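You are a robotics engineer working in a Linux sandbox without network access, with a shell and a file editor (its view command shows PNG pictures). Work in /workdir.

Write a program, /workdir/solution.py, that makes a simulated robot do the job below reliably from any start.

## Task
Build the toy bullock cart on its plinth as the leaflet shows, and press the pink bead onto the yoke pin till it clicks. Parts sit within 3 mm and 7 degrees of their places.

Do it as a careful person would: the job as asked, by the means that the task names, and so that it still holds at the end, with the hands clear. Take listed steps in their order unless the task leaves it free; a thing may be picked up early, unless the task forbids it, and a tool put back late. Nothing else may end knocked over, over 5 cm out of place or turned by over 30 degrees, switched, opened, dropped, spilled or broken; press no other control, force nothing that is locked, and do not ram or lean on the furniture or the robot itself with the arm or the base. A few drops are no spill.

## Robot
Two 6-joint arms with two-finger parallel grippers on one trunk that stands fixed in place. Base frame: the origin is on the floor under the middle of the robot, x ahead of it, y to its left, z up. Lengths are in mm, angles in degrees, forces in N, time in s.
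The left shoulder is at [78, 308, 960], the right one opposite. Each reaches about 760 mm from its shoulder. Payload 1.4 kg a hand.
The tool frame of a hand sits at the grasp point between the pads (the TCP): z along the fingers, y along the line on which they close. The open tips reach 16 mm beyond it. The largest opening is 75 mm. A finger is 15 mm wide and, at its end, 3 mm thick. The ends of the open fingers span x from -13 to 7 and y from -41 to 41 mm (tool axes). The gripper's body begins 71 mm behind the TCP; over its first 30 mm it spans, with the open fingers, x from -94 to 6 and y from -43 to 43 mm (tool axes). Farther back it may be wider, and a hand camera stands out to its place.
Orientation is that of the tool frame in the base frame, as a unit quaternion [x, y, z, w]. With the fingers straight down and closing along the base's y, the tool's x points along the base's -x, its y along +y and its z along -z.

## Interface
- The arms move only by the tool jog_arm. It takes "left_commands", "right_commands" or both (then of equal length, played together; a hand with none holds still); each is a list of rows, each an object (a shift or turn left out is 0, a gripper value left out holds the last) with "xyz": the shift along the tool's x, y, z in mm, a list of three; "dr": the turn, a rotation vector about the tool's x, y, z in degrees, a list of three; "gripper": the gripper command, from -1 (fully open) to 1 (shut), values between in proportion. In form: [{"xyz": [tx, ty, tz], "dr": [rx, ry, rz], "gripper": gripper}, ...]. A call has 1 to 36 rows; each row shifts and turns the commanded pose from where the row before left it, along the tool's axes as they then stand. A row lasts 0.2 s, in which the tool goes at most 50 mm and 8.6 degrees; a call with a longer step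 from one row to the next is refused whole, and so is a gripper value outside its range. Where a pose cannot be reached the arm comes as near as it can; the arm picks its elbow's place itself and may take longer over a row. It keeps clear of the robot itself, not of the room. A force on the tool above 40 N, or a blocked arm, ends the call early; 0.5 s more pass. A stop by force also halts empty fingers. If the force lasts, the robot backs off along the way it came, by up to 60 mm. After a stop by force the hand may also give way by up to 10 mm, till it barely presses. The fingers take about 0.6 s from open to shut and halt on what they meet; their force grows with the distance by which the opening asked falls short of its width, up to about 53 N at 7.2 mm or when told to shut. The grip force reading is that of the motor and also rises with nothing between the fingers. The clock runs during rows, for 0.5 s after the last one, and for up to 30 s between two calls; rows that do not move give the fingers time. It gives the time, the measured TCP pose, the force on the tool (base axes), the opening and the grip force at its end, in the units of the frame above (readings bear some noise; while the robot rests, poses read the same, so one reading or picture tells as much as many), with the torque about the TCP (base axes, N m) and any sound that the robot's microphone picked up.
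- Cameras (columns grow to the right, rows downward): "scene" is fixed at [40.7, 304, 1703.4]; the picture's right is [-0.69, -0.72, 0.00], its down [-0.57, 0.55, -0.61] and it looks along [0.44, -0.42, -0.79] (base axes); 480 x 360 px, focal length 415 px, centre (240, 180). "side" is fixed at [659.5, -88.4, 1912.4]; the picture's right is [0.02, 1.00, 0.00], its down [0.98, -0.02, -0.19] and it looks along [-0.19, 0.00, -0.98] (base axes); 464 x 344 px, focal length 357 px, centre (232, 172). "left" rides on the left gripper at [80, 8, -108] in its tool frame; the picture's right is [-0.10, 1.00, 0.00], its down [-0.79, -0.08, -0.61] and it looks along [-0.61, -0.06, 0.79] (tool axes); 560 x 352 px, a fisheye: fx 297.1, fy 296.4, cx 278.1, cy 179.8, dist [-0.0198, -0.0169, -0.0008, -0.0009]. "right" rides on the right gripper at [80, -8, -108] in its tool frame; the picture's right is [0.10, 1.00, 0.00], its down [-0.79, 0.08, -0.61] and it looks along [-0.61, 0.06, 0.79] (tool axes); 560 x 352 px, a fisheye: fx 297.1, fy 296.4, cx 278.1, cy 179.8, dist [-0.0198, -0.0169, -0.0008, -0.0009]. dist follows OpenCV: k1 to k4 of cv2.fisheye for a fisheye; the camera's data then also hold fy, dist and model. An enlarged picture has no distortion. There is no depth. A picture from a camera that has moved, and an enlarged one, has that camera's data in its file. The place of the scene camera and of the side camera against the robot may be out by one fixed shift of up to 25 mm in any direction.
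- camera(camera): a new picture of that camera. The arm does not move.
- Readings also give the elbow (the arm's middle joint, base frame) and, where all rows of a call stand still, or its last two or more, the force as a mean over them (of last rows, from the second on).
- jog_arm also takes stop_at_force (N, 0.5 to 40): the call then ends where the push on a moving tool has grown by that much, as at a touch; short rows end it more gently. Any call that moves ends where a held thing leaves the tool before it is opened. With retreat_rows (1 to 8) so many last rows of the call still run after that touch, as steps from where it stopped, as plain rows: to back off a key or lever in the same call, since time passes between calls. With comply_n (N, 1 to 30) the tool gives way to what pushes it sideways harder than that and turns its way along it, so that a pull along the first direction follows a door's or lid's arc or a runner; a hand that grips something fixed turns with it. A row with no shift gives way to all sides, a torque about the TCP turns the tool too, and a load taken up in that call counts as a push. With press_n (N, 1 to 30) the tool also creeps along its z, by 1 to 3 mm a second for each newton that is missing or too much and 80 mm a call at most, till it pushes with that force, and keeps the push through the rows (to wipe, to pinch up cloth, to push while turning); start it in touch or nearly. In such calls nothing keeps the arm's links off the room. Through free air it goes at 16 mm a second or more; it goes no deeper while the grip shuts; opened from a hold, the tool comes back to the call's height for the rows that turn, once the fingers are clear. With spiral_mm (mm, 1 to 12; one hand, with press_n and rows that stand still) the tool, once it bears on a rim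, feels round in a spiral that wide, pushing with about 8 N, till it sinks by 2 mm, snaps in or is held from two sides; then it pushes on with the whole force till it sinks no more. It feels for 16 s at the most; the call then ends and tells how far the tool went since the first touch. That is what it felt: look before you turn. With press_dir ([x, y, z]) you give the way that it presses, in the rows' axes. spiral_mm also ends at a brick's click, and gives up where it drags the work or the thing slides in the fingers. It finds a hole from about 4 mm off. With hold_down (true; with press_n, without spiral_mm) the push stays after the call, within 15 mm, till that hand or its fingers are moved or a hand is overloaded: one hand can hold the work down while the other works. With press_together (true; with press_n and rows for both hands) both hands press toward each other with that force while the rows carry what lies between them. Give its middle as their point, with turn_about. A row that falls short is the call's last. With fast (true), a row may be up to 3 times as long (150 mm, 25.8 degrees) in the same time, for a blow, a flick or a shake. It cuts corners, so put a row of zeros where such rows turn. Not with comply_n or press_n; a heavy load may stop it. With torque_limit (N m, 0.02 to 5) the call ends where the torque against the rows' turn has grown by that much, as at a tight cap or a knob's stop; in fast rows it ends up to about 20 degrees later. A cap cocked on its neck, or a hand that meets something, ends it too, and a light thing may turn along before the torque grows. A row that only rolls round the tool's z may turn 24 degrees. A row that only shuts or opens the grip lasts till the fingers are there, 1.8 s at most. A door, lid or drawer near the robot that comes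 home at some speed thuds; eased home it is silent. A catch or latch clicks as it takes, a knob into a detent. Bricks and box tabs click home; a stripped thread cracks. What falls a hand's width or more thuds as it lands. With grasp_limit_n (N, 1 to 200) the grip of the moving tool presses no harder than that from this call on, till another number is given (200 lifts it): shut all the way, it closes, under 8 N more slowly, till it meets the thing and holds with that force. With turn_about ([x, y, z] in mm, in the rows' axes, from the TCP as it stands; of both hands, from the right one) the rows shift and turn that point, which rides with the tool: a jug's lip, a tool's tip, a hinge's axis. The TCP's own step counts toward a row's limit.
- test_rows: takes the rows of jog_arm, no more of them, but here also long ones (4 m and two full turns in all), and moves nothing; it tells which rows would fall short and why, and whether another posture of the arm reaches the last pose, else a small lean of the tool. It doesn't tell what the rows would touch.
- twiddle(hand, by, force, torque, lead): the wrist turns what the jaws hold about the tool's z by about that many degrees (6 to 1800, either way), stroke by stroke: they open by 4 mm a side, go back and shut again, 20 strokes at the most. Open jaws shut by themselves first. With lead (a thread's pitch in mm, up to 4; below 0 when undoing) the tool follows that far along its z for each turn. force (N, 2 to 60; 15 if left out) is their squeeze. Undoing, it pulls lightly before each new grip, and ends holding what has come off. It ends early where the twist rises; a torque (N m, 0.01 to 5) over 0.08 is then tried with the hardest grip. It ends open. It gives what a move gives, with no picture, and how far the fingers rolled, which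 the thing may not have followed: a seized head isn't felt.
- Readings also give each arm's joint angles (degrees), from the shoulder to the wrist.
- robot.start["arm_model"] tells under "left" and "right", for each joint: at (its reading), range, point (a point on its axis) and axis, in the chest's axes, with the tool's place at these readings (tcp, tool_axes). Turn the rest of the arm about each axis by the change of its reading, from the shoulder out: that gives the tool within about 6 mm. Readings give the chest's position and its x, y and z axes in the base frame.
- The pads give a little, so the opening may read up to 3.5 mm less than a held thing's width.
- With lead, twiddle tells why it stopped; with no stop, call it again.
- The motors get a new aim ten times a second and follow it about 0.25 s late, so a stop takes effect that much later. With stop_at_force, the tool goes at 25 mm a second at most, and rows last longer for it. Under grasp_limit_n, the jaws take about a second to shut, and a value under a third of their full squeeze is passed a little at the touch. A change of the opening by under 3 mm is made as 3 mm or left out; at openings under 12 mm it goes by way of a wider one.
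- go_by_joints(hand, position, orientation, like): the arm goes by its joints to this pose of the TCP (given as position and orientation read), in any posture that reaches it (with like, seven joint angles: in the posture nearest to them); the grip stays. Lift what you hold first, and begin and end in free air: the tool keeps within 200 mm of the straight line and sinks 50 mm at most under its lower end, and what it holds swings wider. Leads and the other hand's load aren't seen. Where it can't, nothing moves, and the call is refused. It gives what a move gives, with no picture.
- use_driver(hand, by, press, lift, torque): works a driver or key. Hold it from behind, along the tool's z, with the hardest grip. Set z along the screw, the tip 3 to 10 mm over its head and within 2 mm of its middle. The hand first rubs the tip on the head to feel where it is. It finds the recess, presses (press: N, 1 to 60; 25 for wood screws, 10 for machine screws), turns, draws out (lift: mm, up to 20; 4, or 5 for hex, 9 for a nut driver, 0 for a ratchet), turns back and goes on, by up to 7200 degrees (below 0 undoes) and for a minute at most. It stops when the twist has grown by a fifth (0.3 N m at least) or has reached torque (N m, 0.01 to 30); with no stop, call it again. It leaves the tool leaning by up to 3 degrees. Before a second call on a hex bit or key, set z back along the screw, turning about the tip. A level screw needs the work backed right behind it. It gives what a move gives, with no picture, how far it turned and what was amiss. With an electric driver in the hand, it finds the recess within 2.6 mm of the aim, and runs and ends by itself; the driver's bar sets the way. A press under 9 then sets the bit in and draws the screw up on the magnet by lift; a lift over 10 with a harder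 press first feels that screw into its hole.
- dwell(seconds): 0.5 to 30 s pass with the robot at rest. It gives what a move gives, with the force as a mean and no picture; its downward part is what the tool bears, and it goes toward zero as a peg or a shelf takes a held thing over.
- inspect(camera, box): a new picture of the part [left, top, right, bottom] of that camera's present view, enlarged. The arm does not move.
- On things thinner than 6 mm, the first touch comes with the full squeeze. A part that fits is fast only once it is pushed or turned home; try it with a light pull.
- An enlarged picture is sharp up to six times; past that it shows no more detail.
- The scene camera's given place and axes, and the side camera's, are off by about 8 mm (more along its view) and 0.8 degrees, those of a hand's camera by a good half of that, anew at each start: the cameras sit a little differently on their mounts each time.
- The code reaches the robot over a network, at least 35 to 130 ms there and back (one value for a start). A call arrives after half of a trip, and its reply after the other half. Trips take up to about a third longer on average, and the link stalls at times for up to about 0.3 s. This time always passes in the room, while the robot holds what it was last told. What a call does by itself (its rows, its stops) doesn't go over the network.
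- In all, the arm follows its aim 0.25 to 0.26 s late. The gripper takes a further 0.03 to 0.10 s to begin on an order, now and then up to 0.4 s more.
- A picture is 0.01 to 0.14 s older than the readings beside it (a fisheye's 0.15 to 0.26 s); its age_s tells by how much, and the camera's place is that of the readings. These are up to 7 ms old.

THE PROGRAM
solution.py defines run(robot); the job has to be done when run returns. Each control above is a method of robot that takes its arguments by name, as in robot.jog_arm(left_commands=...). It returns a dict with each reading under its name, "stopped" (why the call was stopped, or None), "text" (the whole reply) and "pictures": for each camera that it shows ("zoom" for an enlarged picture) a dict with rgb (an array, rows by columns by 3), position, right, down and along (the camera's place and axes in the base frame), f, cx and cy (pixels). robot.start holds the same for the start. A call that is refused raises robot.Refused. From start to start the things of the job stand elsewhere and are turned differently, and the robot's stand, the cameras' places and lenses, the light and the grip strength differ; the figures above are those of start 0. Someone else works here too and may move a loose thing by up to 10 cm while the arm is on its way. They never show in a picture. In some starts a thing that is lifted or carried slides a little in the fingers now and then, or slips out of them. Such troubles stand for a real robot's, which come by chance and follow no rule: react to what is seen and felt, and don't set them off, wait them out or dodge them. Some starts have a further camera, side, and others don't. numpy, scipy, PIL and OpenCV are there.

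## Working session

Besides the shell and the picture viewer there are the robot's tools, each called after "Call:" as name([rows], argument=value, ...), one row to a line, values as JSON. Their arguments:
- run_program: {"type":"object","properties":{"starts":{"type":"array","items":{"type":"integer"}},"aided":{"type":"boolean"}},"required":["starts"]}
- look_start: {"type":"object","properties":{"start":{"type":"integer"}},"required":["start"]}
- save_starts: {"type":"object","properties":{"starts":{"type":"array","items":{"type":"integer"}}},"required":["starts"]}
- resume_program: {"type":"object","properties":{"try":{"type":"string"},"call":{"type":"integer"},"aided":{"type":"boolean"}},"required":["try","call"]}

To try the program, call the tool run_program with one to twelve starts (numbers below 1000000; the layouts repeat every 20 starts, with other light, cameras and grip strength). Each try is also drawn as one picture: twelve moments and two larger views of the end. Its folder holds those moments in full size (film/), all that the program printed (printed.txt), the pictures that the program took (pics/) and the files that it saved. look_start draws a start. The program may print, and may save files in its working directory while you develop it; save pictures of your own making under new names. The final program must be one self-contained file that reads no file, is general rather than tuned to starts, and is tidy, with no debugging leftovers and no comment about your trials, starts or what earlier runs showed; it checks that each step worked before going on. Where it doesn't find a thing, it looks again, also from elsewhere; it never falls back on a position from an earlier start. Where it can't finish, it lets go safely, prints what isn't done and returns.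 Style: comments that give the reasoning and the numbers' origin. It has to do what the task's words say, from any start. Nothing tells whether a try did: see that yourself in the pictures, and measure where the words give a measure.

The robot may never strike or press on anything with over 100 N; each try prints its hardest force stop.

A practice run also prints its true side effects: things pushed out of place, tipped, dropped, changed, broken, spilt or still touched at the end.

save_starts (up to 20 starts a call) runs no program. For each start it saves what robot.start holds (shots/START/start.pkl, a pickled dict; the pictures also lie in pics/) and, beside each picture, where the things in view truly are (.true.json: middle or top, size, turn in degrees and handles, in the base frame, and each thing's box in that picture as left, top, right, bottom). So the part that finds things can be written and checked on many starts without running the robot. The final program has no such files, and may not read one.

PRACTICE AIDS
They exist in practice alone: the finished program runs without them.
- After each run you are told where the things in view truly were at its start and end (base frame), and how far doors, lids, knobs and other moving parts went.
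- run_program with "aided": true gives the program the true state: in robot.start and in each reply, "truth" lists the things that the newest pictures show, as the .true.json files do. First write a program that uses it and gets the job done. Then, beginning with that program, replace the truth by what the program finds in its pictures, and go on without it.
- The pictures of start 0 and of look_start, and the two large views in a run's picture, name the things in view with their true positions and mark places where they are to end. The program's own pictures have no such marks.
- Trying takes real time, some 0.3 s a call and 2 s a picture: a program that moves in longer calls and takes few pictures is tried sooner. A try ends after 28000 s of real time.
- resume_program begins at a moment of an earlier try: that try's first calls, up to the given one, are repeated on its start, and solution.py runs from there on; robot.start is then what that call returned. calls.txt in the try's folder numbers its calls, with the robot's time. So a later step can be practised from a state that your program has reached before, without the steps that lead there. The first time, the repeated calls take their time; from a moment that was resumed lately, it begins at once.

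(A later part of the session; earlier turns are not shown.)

View /workdir/v/t.png

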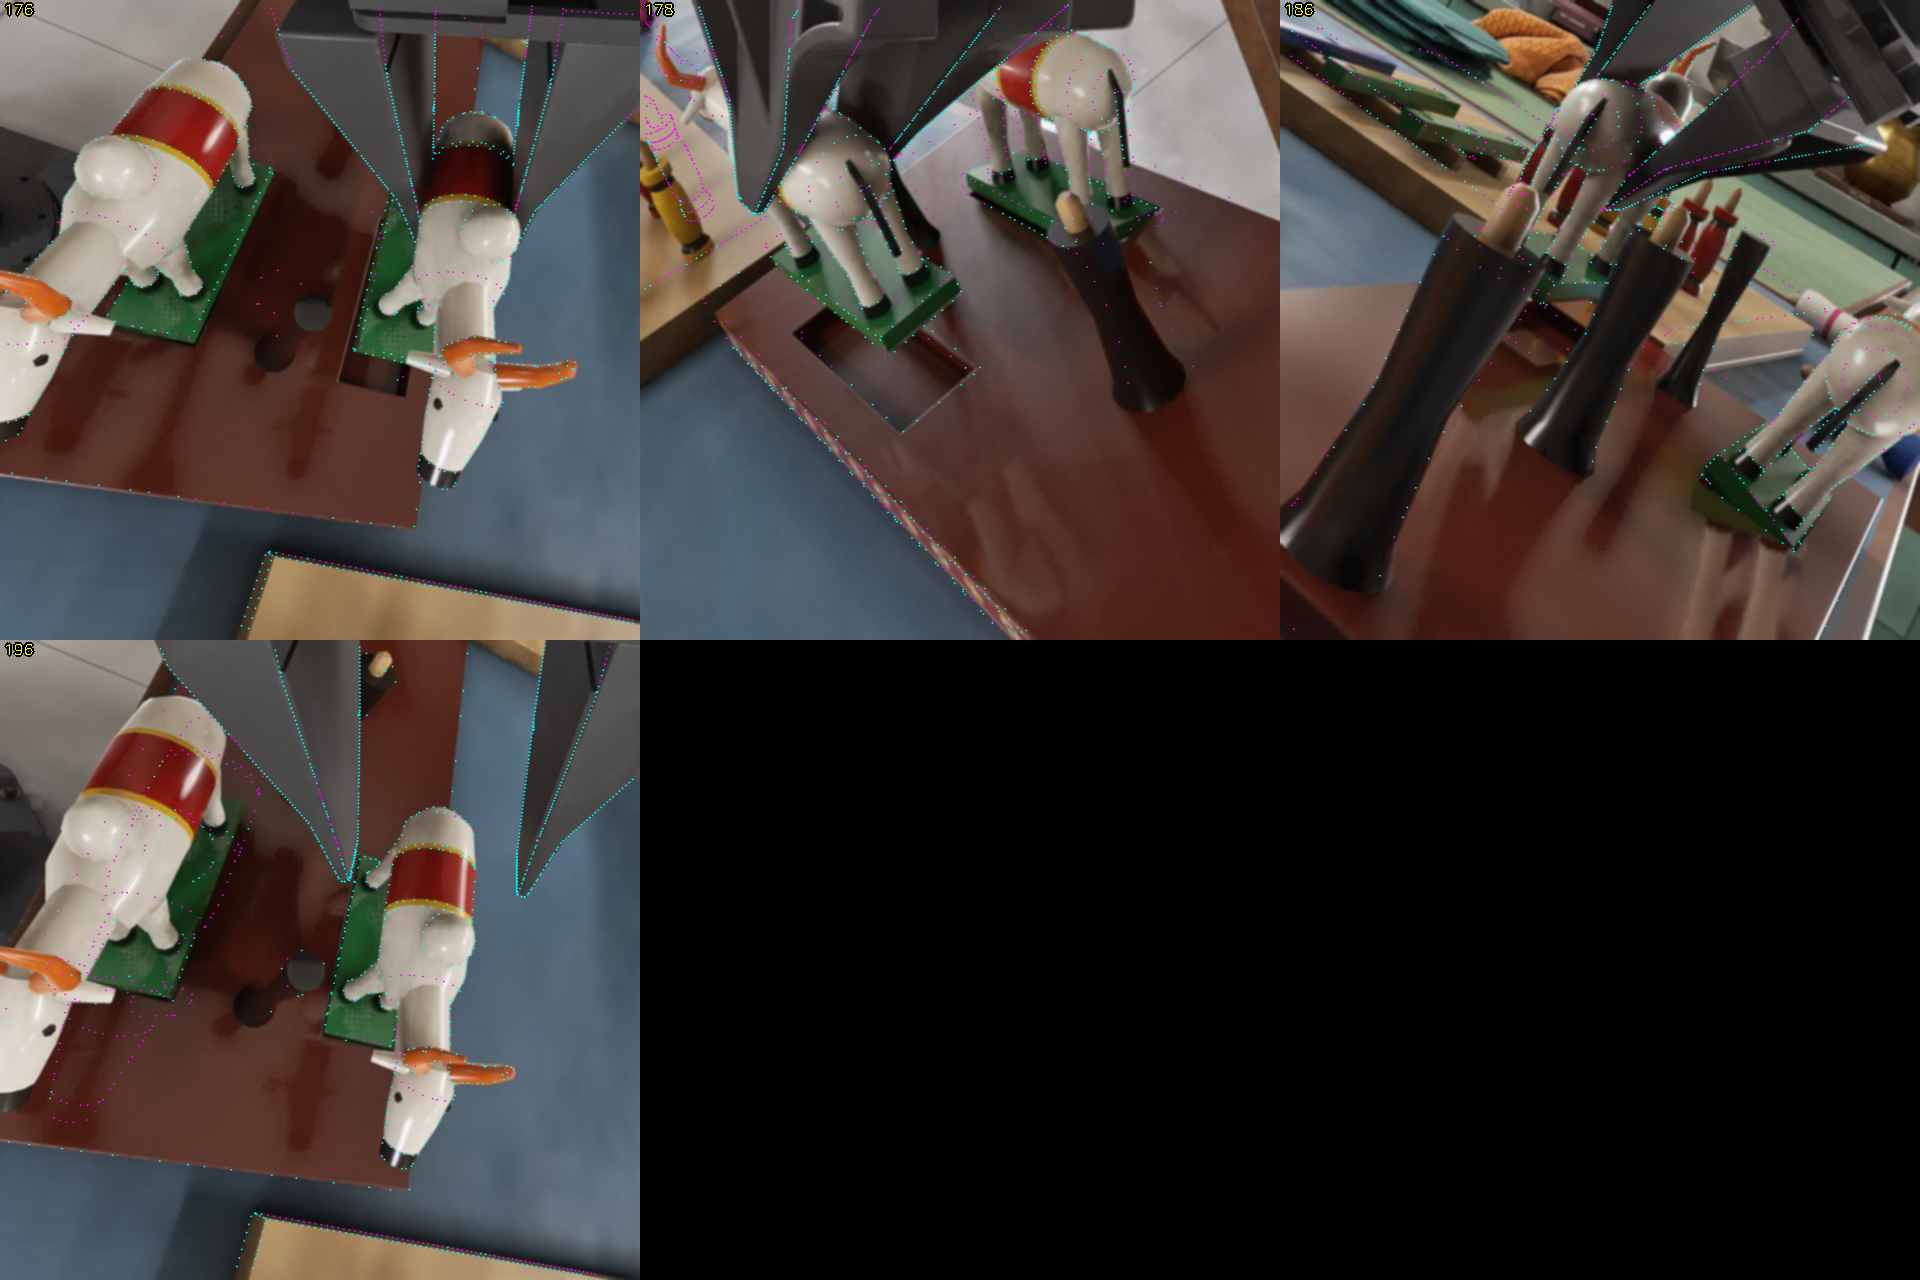

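```bash
cd /workdir && cat src/g_plan.py; cat dry.py dryall.sh
```

```text
# ---------------------------------------------------------------- planning grasps and ways

class Grasps:
    """All ways to hold a kind of part: tool poses in its frame (grasps, symmetric copies), widths and costs."""

    def __init__(self, kind, pinches):
        points, found = kind.shape.points, []
        for point, closing, cost in pinches:
            for side in (1, -1)[:1 if kind.round else 2]:
                across = along(side * np.array(closing), point) @ turn(X, 90 * DEG)
                x, y, z = carry(inverse(across), points).T
                spans = abs(y[np.hypot(x, z) < (7 if cost >= BY_EDGES else 4)])
                width = 2 * spans[spans < max(15, spans.min() + 3)].max()
                near = points[abs(y) > width / 2 - 0.5]
                by_ends = kind.round and not np.any([point[:2], closing[:2]])      # then the copies go all round
                for angle, depth in itertools.product(range(0, 360, 360 if by_ends else 12), (3, 8, 11.5, 13.5)):
                    tool = across @ turn(Y, angle * DEG) @ shift(0, 0, -depth)
                    if self.clears_palm(carry(inverse(tool), points[::5])) and self.fits(carry(inverse(tool), near), width):
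                        found.append((tool, width, cost + 0.8 * (depth / 11.5) ** 6, depth, cost >= BY_EDGES))
        tools, self.widths, self.costs, self.depths, self.by_edges = map(np.array, zip(*found))
        self.tools = kind.copies @ tools[:, None]

    @staticmethod
    def clears_palm(points):
        """The block between the fingers begins 61 mm behind the TCP."""
        x, y, z = points.T
        return np.all(z > np.where((abs(x + 44) < 60) & (abs(y) < 55), -50, -62))

    @staticmethod
    def fits(points, width):
        """Whether fingers that close to that width meet the part nowhere but at the pinch."""
        x, y, z = points.T
        back, front, inner, outer = finger_spans(z)
        gap = abs(y) - width / 2
        return not np.any((z < 17.5) & (x > back - 1.5) & (x < front + 1.5) & (gap > inner + 0.7) & (gap < outer + 8))


def cover_hand():
    """Balls (x, y, z, radius, finger) that cover the hand, with margins that grow away from the fingertips."""
    balls, z = [], 14.0
    while z > -70:
        back, front, _, outer = finger_spans(z)
        radius = max(2, 0.5 * outer)
        balls += [(x, side * (outer - radius), z, radius + 0.5 + 0.05 * (16 - z), side) for side in (1, -1)
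                  for x in np.linspace(back + radius, front - radius, int((front - back) / radius / 1.9) + 1)]
        z -= 1.7 * radius
    balls += [(x, y, -83, 19, 0) for x in (-84, -57, -30, -3) for y in (-39, -13, 13, 39)]
    balls += [(-44, 0, z, 38, 0) for z in (-110, -135)] + [(-44, 0, -166, 54, 0)]
    balls += [(x, 0, -119, 17, 0) for x in (10, 32, 54)] + [(x, y, -114, 21, 0) for x in (72, 84) for y in (-6, 6)]
    return np.array(balls)


HAND_BALLS = cover_hand()
CHEST_FRONT, CHEST_TOP = 180, 1005      # 10 mm beyond where the robot holds a hand back by itself (found with test_rows)
SHOULDER, LIMB_RADIUS = (75, 305, 975), 55
BACK_OFF = 45       # how far from a grasp the open hand waits


def hand_balls(tools, openings):
    return carry(tools, HAND_BALLS[:, :3] + np.asarray(openings)[..., None, None] / 2 * HAND_BALLS[:, 4:] * Y)


def forearm_balls(side, joints):
    elbow, wrist = (pose[:, None, :3, 3] for pose in link_poses(side, joints)[1:3])
    return wrist + np.linspace(0, 1, 6)[:, None] * (elbow - wrist)


def arm_balls(side, joints, openings):
    """Centres and radii of the balls of the hand and the forearm, in each of these postures."""
    return (np.hstack([hand_balls(link_poses(side, joints)[-1], openings), forearm_balls(side, joints)]),
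            np.r_[HAND_BALLS[:, 3], np.full(6, LIMB_RADIUS)])


class Room:
    """Tells how far an arm stays from the things on the table, from the table and from the robot's chest."""

    FAR = 30

    def __init__(self, world, without=None):
        things = [thing for thing in world.scenery if isinstance(thing, Thing) and not thing.rides_on(without)]
        self.world, self.without = world, without
        self.points = np.vstack([np.zeros((1, 3))] + [carry(thing.pose(), thing.shape.points) for thing in things])
        # The larger a ball, the thinner the cloud of points that will do for it.
        self.trees = [cKDTree(self.points[np.unique(self.points // size @ (1, 1e4, 1e8), return_index=True)[1]], balanced_tree=False)
                      for size in (1, 3, 8)]

    def gaps(self, centres, radii, far=FAR):
        x, y, z = np.moveaxis(centres, -1, 0)
        gaps = np.min([z - self.world.ground(centres, (self.without, self.world.bed)), np.maximum(x - CHEST_FRONT, z - CHEST_TOP),
                       np.sqrt((x - SHOULDER[0]) ** 2 + (abs(y) - SHOULDER[1]) ** 2 + (z - SHOULDER[2]) ** 2) - LIMB_RADIUS], 0)
        gaps, classes = np.minimum((gaps - radii).min(1), far), np.digitize(radii, (8, 25))
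        for size in np.unique(classes)[::-1]:
            these, clear = classes == size, gaps > -5
            distances = self.trees[size].query(centres[clear][:, these], distance_upper_bound=radii[these].max() + far)[0]
            gaps[clear] = np.minimum(gaps[clear], (distances - radii[these]).min(1))
        return gaps

    def arm_gaps(self, hand, joints, openings):
        return self.gaps(*arm_balls(hand.side, joints, openings))

    def crowding(self, tools, openings, lift, graze=1.5, exact=True):
        """The cost of tight room for the hand at each of these poses: the open hand comes or goes along its z, the part
        along the lift. The arm is soft, so it may graze things by a little. If not exact, only the ground counts."""
        centres, radii = hand_balls(tools, openings), HAND_BALLS[:, 3]
        back, costs = -BACK_OFF * tools[:, None, :3, 2], np.zeros(len(tools))
        for move, weight, few in ((0 * back, 4, 1), (0.3 * back, 1, 3), (back, 1, 5), (0 * back + lift, 1, 3))[:4 if exact else 1]:
            keep, these = np.isfinite(costs), (radii > 10) | (np.arange(len(radii)) % few == 0)
            moved = centres[keep][:, these] + move[keep]
            gaps = self.gaps(moved, radii[these], 8) if exact else (moved[..., 2] - self.world.ground(moved) - radii[these]).min(1, initial=8)
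            costs[keep] += np.where(gaps > -graze, weight * (np.exp(-gaps / 3) - np.exp(-8 / 3)), np.inf)
        return costs

    def costs(self, hands, tools, openings, station, **options):
        """The cost, by hand and pose, of taking or leaving a part with the tool at these poses."""
        costs = np.array([awkwardness(hand, tools, station.lift(), station.upright) for hand in hands])
        for hand, own in zip(hands, costs):
            these = np.flatnonzero(np.isfinite(own))
            balls = np.hstack([forearm_balls(hand.side, hand.joints_for(tools[these] @ shift(-back * Z))) for back in (0, BACK_OFF)])
            gaps = self.gaps(balls[:, :9], np.full(9, LIMB_RADIUS), 25)
            own[these] += np.where(gaps > 3, 10 * (1 - gaps / 25) ** 2, np.inf)
        these = np.isfinite(costs).any(0)
        costs[:, these] += self.crowding(tools[these], openings[these], station.lift(), **options)
        return costs


def awkwardness(hand, tools, lift, upright):
    """The cost of the tool's lean, and of the arm's postures as it comes to each of these poses and leaves it.
    Beyond 55 degrees of lean, one finger lies over the part, and the arm's sag makes it drag there."""
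    lifts, costs = np.broadcast_to(lift, tools.shape[:-2] + (3,)), hand.strain(hand.joints_for(tools))
    these = np.isfinite(costs) & (tools[..., 2, 2] < 0.1)
    tools, costs[~these] = tools[these], np.inf
    ends = hand.strain(hand.joints_for(np.array([tools @ shift(-BACK_OFF * Z), shift(lifts[these]) @ tools])))
    lean = angle_between(tools[:, :3, 2], -Z) / DEG
    costs[these] = np.maximum(costs[these], ends.max(0)) + upright * (lean / 45) ** 2 + (np.maximum(lean - 55, 0) / 6) ** 2
    return costs


def outside_cart(points):
    """How far points (in the plinth's frame) lie outside the plinth and the lanes along which the wheels come."""
    flat = points[..., :2]
    return np.minimum((abs(flat) - PLINTH_HALF).max(-1), (abs(flat - (BED_X, 0)) - (22, 105)).max(-1))


class Station:
    """A pose in which a part rests: on the ground (no base), or fitted to a base along its own z, that deep.
    The tips are the points of the part that go in first; unless given, the end of a peg. Once in, it may have to
    follow the lane of another station. Upright tells how much it matters that the tool is."""

    def __init__(self, base, local, depth=0.0, tips=None, play=0.4, lane=None, upright=1):
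        self.base, self.local, self.depth, self.play, self.lane, self.upright = base, local, depth, play, lane, upright
        self.tips = np.array([-depth * Z] if tips is None else tips, float)

    def pose(self):
        return self.local if self.base is None else self.base.pose() @ self.local

    def way_out(self):
        return Z if self.base is None else self.pose()[:3, 2]

    def mouths(self):
        """Where the tips are as they first touch."""
        return carry(self.pose(), self.tips + self.depth * Z)

    def lift(self):
        return (self.depth + 22) * self.way_out()

    def copy_for(self, part):
        """The symmetric copy of this pose that the part is nearest to."""
        poses = inverse(self.pose() @ part.kind.copies) @ part.pose()
        return part.kind.copies[np.argmax(np.trace(poses, axis1=1, axis2=2))]

    def misfit(self, part):
        """The part's pose relative to its place."""
        return inverse(self.pose()) @ part.pose() @ inverse(self.copy_for(part))

    def miss(self, part):
        """Where its tips are, from their places and along the station's axes."""
        return carry(self.misfit(part), self.tips) - self.tips

    def tilt(self, part):
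        misfit = self.misfit(part)
        return angle_between(misfit[:3, 2], Z) if part.kind.round else np.linalg.norm(rotvec(misfit))

    def holds(self, part):
        """Whether the part sits here, with some margin to the 3 mm and 7 degrees that are allowed."""
        if part.name == 'bead':     # loose, it sits only 2 mm higher
            return not part.must_click
        miss = self.miss(part)
        return abs(miss[:, 2]).max() < 2.3 and np.linalg.norm(miss[:, :2], axis=1).max() < 2.2 + self.play and self.tilt(part) < 6 * DEG

    def engages(self, part):
        """Whether the part has at least begun to go in."""
        miss = self.miss(part)
        return (np.all((miss[:, 2] > -4) & (miss[:, 2] < self.depth - 3)) and self.tilt(part) < 14 * DEG
                and np.linalg.norm(miss[:, :2], axis=1).max() < 2.6 + self.play)

    def local_for(self, part, height):
        """The pose on the base in which the part is in here, that high and turned about its axis as it is."""
        misfit = self.misfit(part)
        return self.local @ shift(height * Z) @ turn(Z, np.arctan2(misfit[1, 0], misfit[0, 0])) @ self.copy_for(part)

    def assume(self, part, height, doubt):
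        """Takes the part to be in here, that high give or take the doubt."""
        local, axis = self.local_for(part, height), abs(self.local[:3, 2])
        tilt = min(2.5, 150 * self.play / part.shape.reach)
        part.put(self.base, local, tilt + axis * (4 if part.kind.round else 0.5), self.play + axis * (doubt - self.play))


class Route:
    """The cheapest way to bring a part to one of its goals, if need be by putting it down and taking it anew."""

    REGRASP = 7

    def __init__(self, world, hands, part, goals, spare, makeshift=False):
        self.world, self.hands, self.part, self.goals, self.spare = world, hands, part, goals, spare
        self.room, self.pivot = Room(world, part), None       # the point of the tool about which a part pinched aslant rolls
        if makeshift not in part.kind.grasps:
            part.kind.grasps[makeshift] = Grasps(part.kind, part.kind.makeshifts if makeshift else part.kind.pinches)
        self.fair_cost = self.REGRASP + 2       # below this, no way by another place is sought
        if goals is None:       # anywhere out of the way
            spots, self.fair_cost = self.spots(part.kind.steady_turns), 30
            self.goals = goals = [spots[int(step * len(spots))] for step in steps(min(len(spots), 24), 1)]
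            if not goals:
                raise Trouble(f'there is no room to put the {part.name} down')
        self.grasps, self.stations = part.kind.grasps[makeshift], list(goals)
        self.tables, self.exact = [self.table(goal, True).min(-1) for goal in goals], set(range(len(goals)))

    def opening(self, width, station=None):
        """Fingers that leave a fitted part open less than those that come for a loose one."""
        return np.clip(width + (5 if station in self.goals and station.depth else self.spare), 13, OPEN)

    def table(self, station, exact):
        """Costs by hand, grasp and symmetric copy."""
        tools, shape = (station.pose() @ self.grasps.tools).reshape(-1, 4, 4), self.grasps.tools.shape[:2]
        openings = self.opening(np.repeat(self.grasps.widths, shape[1]), station)
        return self.room.costs(self.hands, tools, openings, station, exact=exact).reshape(2, *shape) + self.grasps.costs[:, None] / 2

    def spots(self, turns):
        """Free, level places within easy reach, with the part turned in these ways; and the free holes made for it."""
        world, shape, cell = self.world, self.part.shape, 5
        if self.part.large:
            return [Station(None, pose) for pose in world.plinth_stops]
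        grid = np.stack(np.meshgrid(np.arange(150, 800, cell), np.arange(-750, 750, cell), 0.0, indexing='ij'), -1)[:, :, 0]
        grid[..., 2] = levels = world.ground(grid)
        clear = world.on_table(grid, (22, 45)) & (levels == cv2.erode(levels, None))
        for pose in world.plinth.pose(), world.plinth_place:
            clear &= outside_cart(carry(inverse(pose), grid)) > 8

        def cells(points):
            return tuple(np.moveaxis(np.clip(np.round((points - grid[0, 0])[..., :2] / cell), 0, np.array(levels.shape) - 1), -1, 0).astype(int))

        points = self.room.trees[1].data
        clear[cells(points[points[:, 2] > levels[cells(points)] + 3])] = False
        room = cell * cv2.distanceTransform(np.uint8(clear), cv2.DIST_L2, 5)
        places, turns = grid[::2, ::2][room[::2, ::2] > 8], turns @ shift(-shape.middle)
        handy = abs(np.hypot(places[:, 0] - 60, abs(places[:, 1]) - 300) - 420)
        places, handy = places[handy < 200], handy[handy < 200]
        outlines = carry(turns, shape.points[(steps(40, 1) * len(shape.points)).astype(int)])
        free = np.array([room[cells(places[:, None] + outline)].min(1) for outline in outlines])
        worth = np.where(free.max(0) > 8, np.minimum(free, 50).mean(0) - 0.2 * handy, -np.inf)
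        stations = [Station(tray, pose, -shape.points[:, 2].min()) for tray, pose in self.part.homes
                    if self.part not in world.racked
                    and self.room.trees[0].query(carry(tray.pose() @ pose, 20 * Z))[0] > 14]
        for side in (1, 1, 1, -1, -1, -1, -1, 0, 0):        # some for each hand, some between them
            here = np.where(side * places[:, 1] > 0 if side else abs(places[:, 1]) < 220, worth, -np.inf)
            if here.max(initial=-np.inf) > -np.inf:
                best = here.argmax()
                worth[np.linalg.norm(places - places[best], axis=1) < 70] = -np.inf
                stations += [Station(None, pose) for pose in world.settle(shape, shift(places[best]) @ turns[free[:, best] > 8])]
        return stations

    def best(self, first_costs):
        """The number of the best next station and the whole cost, given what it costs to get to each station."""
        totals = first_costs(True)
        if totals[:len(self.goals)].min() < self.fair_cost:
            return totals[:len(self.goals)].argmin(), totals[:len(self.goals)].min()
        if len(self.stations) == len(self.goals):
            self.stations += self.spots(self.part.kind.steady_turns)
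            self.tables += [self.table(station, False).min(-1) for station in self.stations[len(self.goals):]]
        while True:
            tables = np.array(self.tables)
            to_go = np.where(np.arange(len(tables)) < len(self.goals), 0, np.inf)
            for _ in range(3):
                holding = (tables + to_go[:, None, None]).min(0)
                to_go = np.minimum(to_go, (tables + holding).min((1, 2)) + self.REGRASP)
            totals = first_costs(False) + to_go
            chain = [totals.argmin()]
            while chain[-1] >= len(self.goals) and len(chain) < 4:
                chain.append(np.argmin((tables[chain[-1]] + tables).min((1, 2)) + to_go + np.isin(range(len(tables)), chain) * 99))
            if self.exact.issuperset(chain) or totals.min() == np.inf:
                return chain[0], totals.min()
            for number in set(chain) - self.exact:
                self.tables[number] = self.table(self.stations[number], True).min(-1)
                self.exact.add(number)

    def pick(self, station):
        """How tight the room is, the hand, the grasp's width and its tool pose (in the part's frame) to take the part.
        A grasp that has been used before has evidently not done the job, so others are preferred."""
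        table = np.where(self.part.kind.alike, self.table(station, True), np.inf)
        for hand, grasp in self.part.grips:
            changes = inverse(grasp) @ self.grasps.tools
            distances = np.linalg.norm(changes[..., :3, 3], axis=-1) / 12 + np.linalg.norm(changes[..., :3, :3] - np.eye(3), axis=(2, 3))
            table[self.hands.index(hand)] += 3 * np.exp(-distances.min(1, keepdims=True) / 0.6)
        number, cost = self.best(lambda _: (table.min(-1) + np.array(self.tables)).min((1, 2)))
        if cost == np.inf:
            return None
        hand, grasp, copy = np.unravel_index(np.argmin(table + self.tables[number][..., None]), table.shape)
        self.cost, self.next = cost, self.stations[number]  # DEV
        self.pivot = self.grasps.depths[grasp] * Z if self.grasps.by_edges[grasp] else None
        width, tool = self.grasps.widths[grasp], self.grasps.tools[grasp, copy]
        tightness = self.room.crowding(station.pose() @ tool[None], self.opening(width[None], station), station.lift())[0]
        return tightness, self.hands[hand], width, tool

    def put(self, hand):
        """The next station for the part as it really sits in the hand, and the symmetric copy to go for."""
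        tools, known, self.room = self.part.kind.copies @ inverse(self.part.local), {}, Room(self.world, self.part)

        def costs(number):
            station, exact = self.stations[number], number in self.exact
            if (number, exact) not in known:
                openings = np.full(len(tools), self.opening(hand.width + 1, station))
                known[number, exact] = self.room.costs([hand], station.pose() @ tools, openings, station, graze=4, exact=exact)[0]
            return known[number, exact]

        number, cost = self.best(lambda _: np.array([costs(number).min() for number in range(len(self.stations))]))
        if cost < np.inf:
            return self.stations[number], self.part.kind.copies[costs(number).argmin()]
        # It is held so awkwardly that it can only be let go just above a free place, however it may then fall.
        for station in self.spots(turn(Z, np.arange(-60, 61, 30) * DEG) @ frame(self.part.pose()[:3, :3])):
            for height in (0, 6, 14) * (not station.depth):
                tool = shift(height * Z) @ station.pose() @ inverse(self.part.local)
                if self.room.costs([hand], tool[None], np.array([hand.width + 8]), station, graze=4)[0, 0] < np.inf:
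                    return Station(None, shift(height * Z) @ station.pose()), np.eye(4)
        raise Trouble(f'there is no place for the {self.part.name} as it is held')
"""kinematic dry run: plans every step of a layout and teleports the parts"""
import sys,time; sys.path.insert(0,'/workdir')
import dev,numpy as np
NS=dev.load(); globals().update(NS); np.set_printoptions(suppress=True,linewidth=200,precision=2,legacy='1.25')
LL=dev.pk('/workdir/layouts'); OUT=[]
NS['log']=lambda *w: OUT.append(' '.join(map(str,w))) if w[0]=='plinth to' else None
KINDS=make_kinds(); NS['make_kinds']=lambda:KINDS
class Stub:
    class Refused(Exception): pass
    def __init__(s,start): s.start=dev.pk('/workdir/shots/%d/start'%start)
class Dry(Job):
    noise=1
    def __init__(s,start):
        super().__init__(Stub(start)); W=s.world; L=LL[start]; s.rng=np.random.default_rng(start); s.moves=0; s.fails=[]; s.total=0
        lo=L['tb'][1]; W.table.shape=Shape([box('table',(lo[0],lo[0]+900),(lo[1],lo[1]+1185),(-1,0))],50,100)
        for k,t in enumerate([W.table,W.leaflet,W.left_tray,W.right_tray,W.plinth]+W.parts):
            pose=L[k][1] if k in L else shift(600,-400,756)
            if t in W.racked: pass
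            else: t.parent=None; t.local=pose
            W.scenery.append(t)
    def locate(s,t): pass
    def survey(s): pass
    def bring(s,part,goals):
        text=''; t0=time.time()
        try:
            for _ in range(5):
                route,hand,width,grasp=s.choose_grasp(part,goals); text+='' if route.spare==14 else ' s%d'%route.spare; tool=part.pose()@grasp; s.moves+=1
                text+=' %s%.0f(%.0f)'%(hand.name[0].upper(),route.cost,angle_between(tool[:3,2],-Z)/DEG); s.total+=route.cost*(_==0)
                hand.stand(hand.joints_for(tool),width-1.3); part.grips.append((hand,grasp))
                err=turn(Y,s.rng.normal()*1.5*DEG*s.noise)@shift(s.rng.normal(size=3)*(1.2,0,1.2)*s.noise)
                part.parent,part.local,hand.held=hand,err@inverse(grasp),part
                try: station,copy=route.put(hand)
                finally: hand.held=None
                tool=station.pose()@copy@inverse(part.local); q=hand.joints_for(tool)
                text+='>%s(%.0f e%.0f)'%('' if goals and station in goals else 'via[%.0f %.0f %.1f]'%(*station.pose()[:2,3],station.pose()[2,2]),angle_between(tool[:3,2],-Z)/DEG,q[2]/DEG)
                part.must_click=part.must_click and station not in (goals or []); part.parent=station.base; part.local=station.local@copy; hand.stand(s.PARKED*(hand.side,1,1,1,1,1),75)
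                if part.name=='bead' and station in (goals or []):
                    part.must_click=True; route,hand,width,grasp=s.choose_grasp(part,[station]); part.must_click=False; tool=part.pose()@grasp; hand.stand(hand.joints_for(tool),14)
                    way=unit(0.35*tool[:3,2]-Z); T=link_poses(hand.side,hand.joints+1e-4*np.eye(7,6))[-1]@shift(inverse(grasp)[:3,3]); rates=(T[:6,:3,3]-T[6,:3,3])/1e-4
                    for F in range(10,36):
                        lead=F*(rates@way)/STIFFNESS; lead+=BAND*np.clip(3*lead/BAND,-1,1)
                        if np.linalg.norm(rotvec(inverse(T[6])@link_poses(hand.side,hand.joints+lead)[-1]))>19.7*DEG: break
                    text+=' PRESS lean %.0f e%.0f max %d N'%(angle_between(tool[:3,2],-Z)/DEG,hand.joints[2]/DEG,F-1)
                if goals is None or station in goals: return station
            raise Trouble('no nearer')
        except Trouble as e:
            text+=' FAIL '+str(e)[:40]; s.fails.append(part.name)
            if goals: part.parent=goals[0].base; part.local=goals[0].local; return goals[0]
            s.world.hide(part)
        finally: OUT.append('%s%s:%s'%(part.name.replace(' stake',''),'*'*(goals is None),text))
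    def run(s):
        while True:
            name,step=s.next_step()
            if name=='check': return
            step()
if __name__=='__main__':
    for start in map(int,sys.argv[1:]):
        del OUT[:]; t=time.time(); job=Dry(start); job.run()
        print('==',start,'moves',job.moves,'total %.0f'%job.total,'fails',job.fails,'%.0f s'%(time.time()-t)); print('  ',' | '.join(OUT),flush=True)
export OMP_NUM_THREADS=1 OPENBLAS_NUM_THREADS=1; cd /workdir
echo "$@" | tr ' ' '\n' | xargs -P2 -I{} sh -c 'python dry.py {} > /tmp/dry_{}.txt 2>&1'
for s in "$@"; do cat /tmp/dry_$s.txt; done
```

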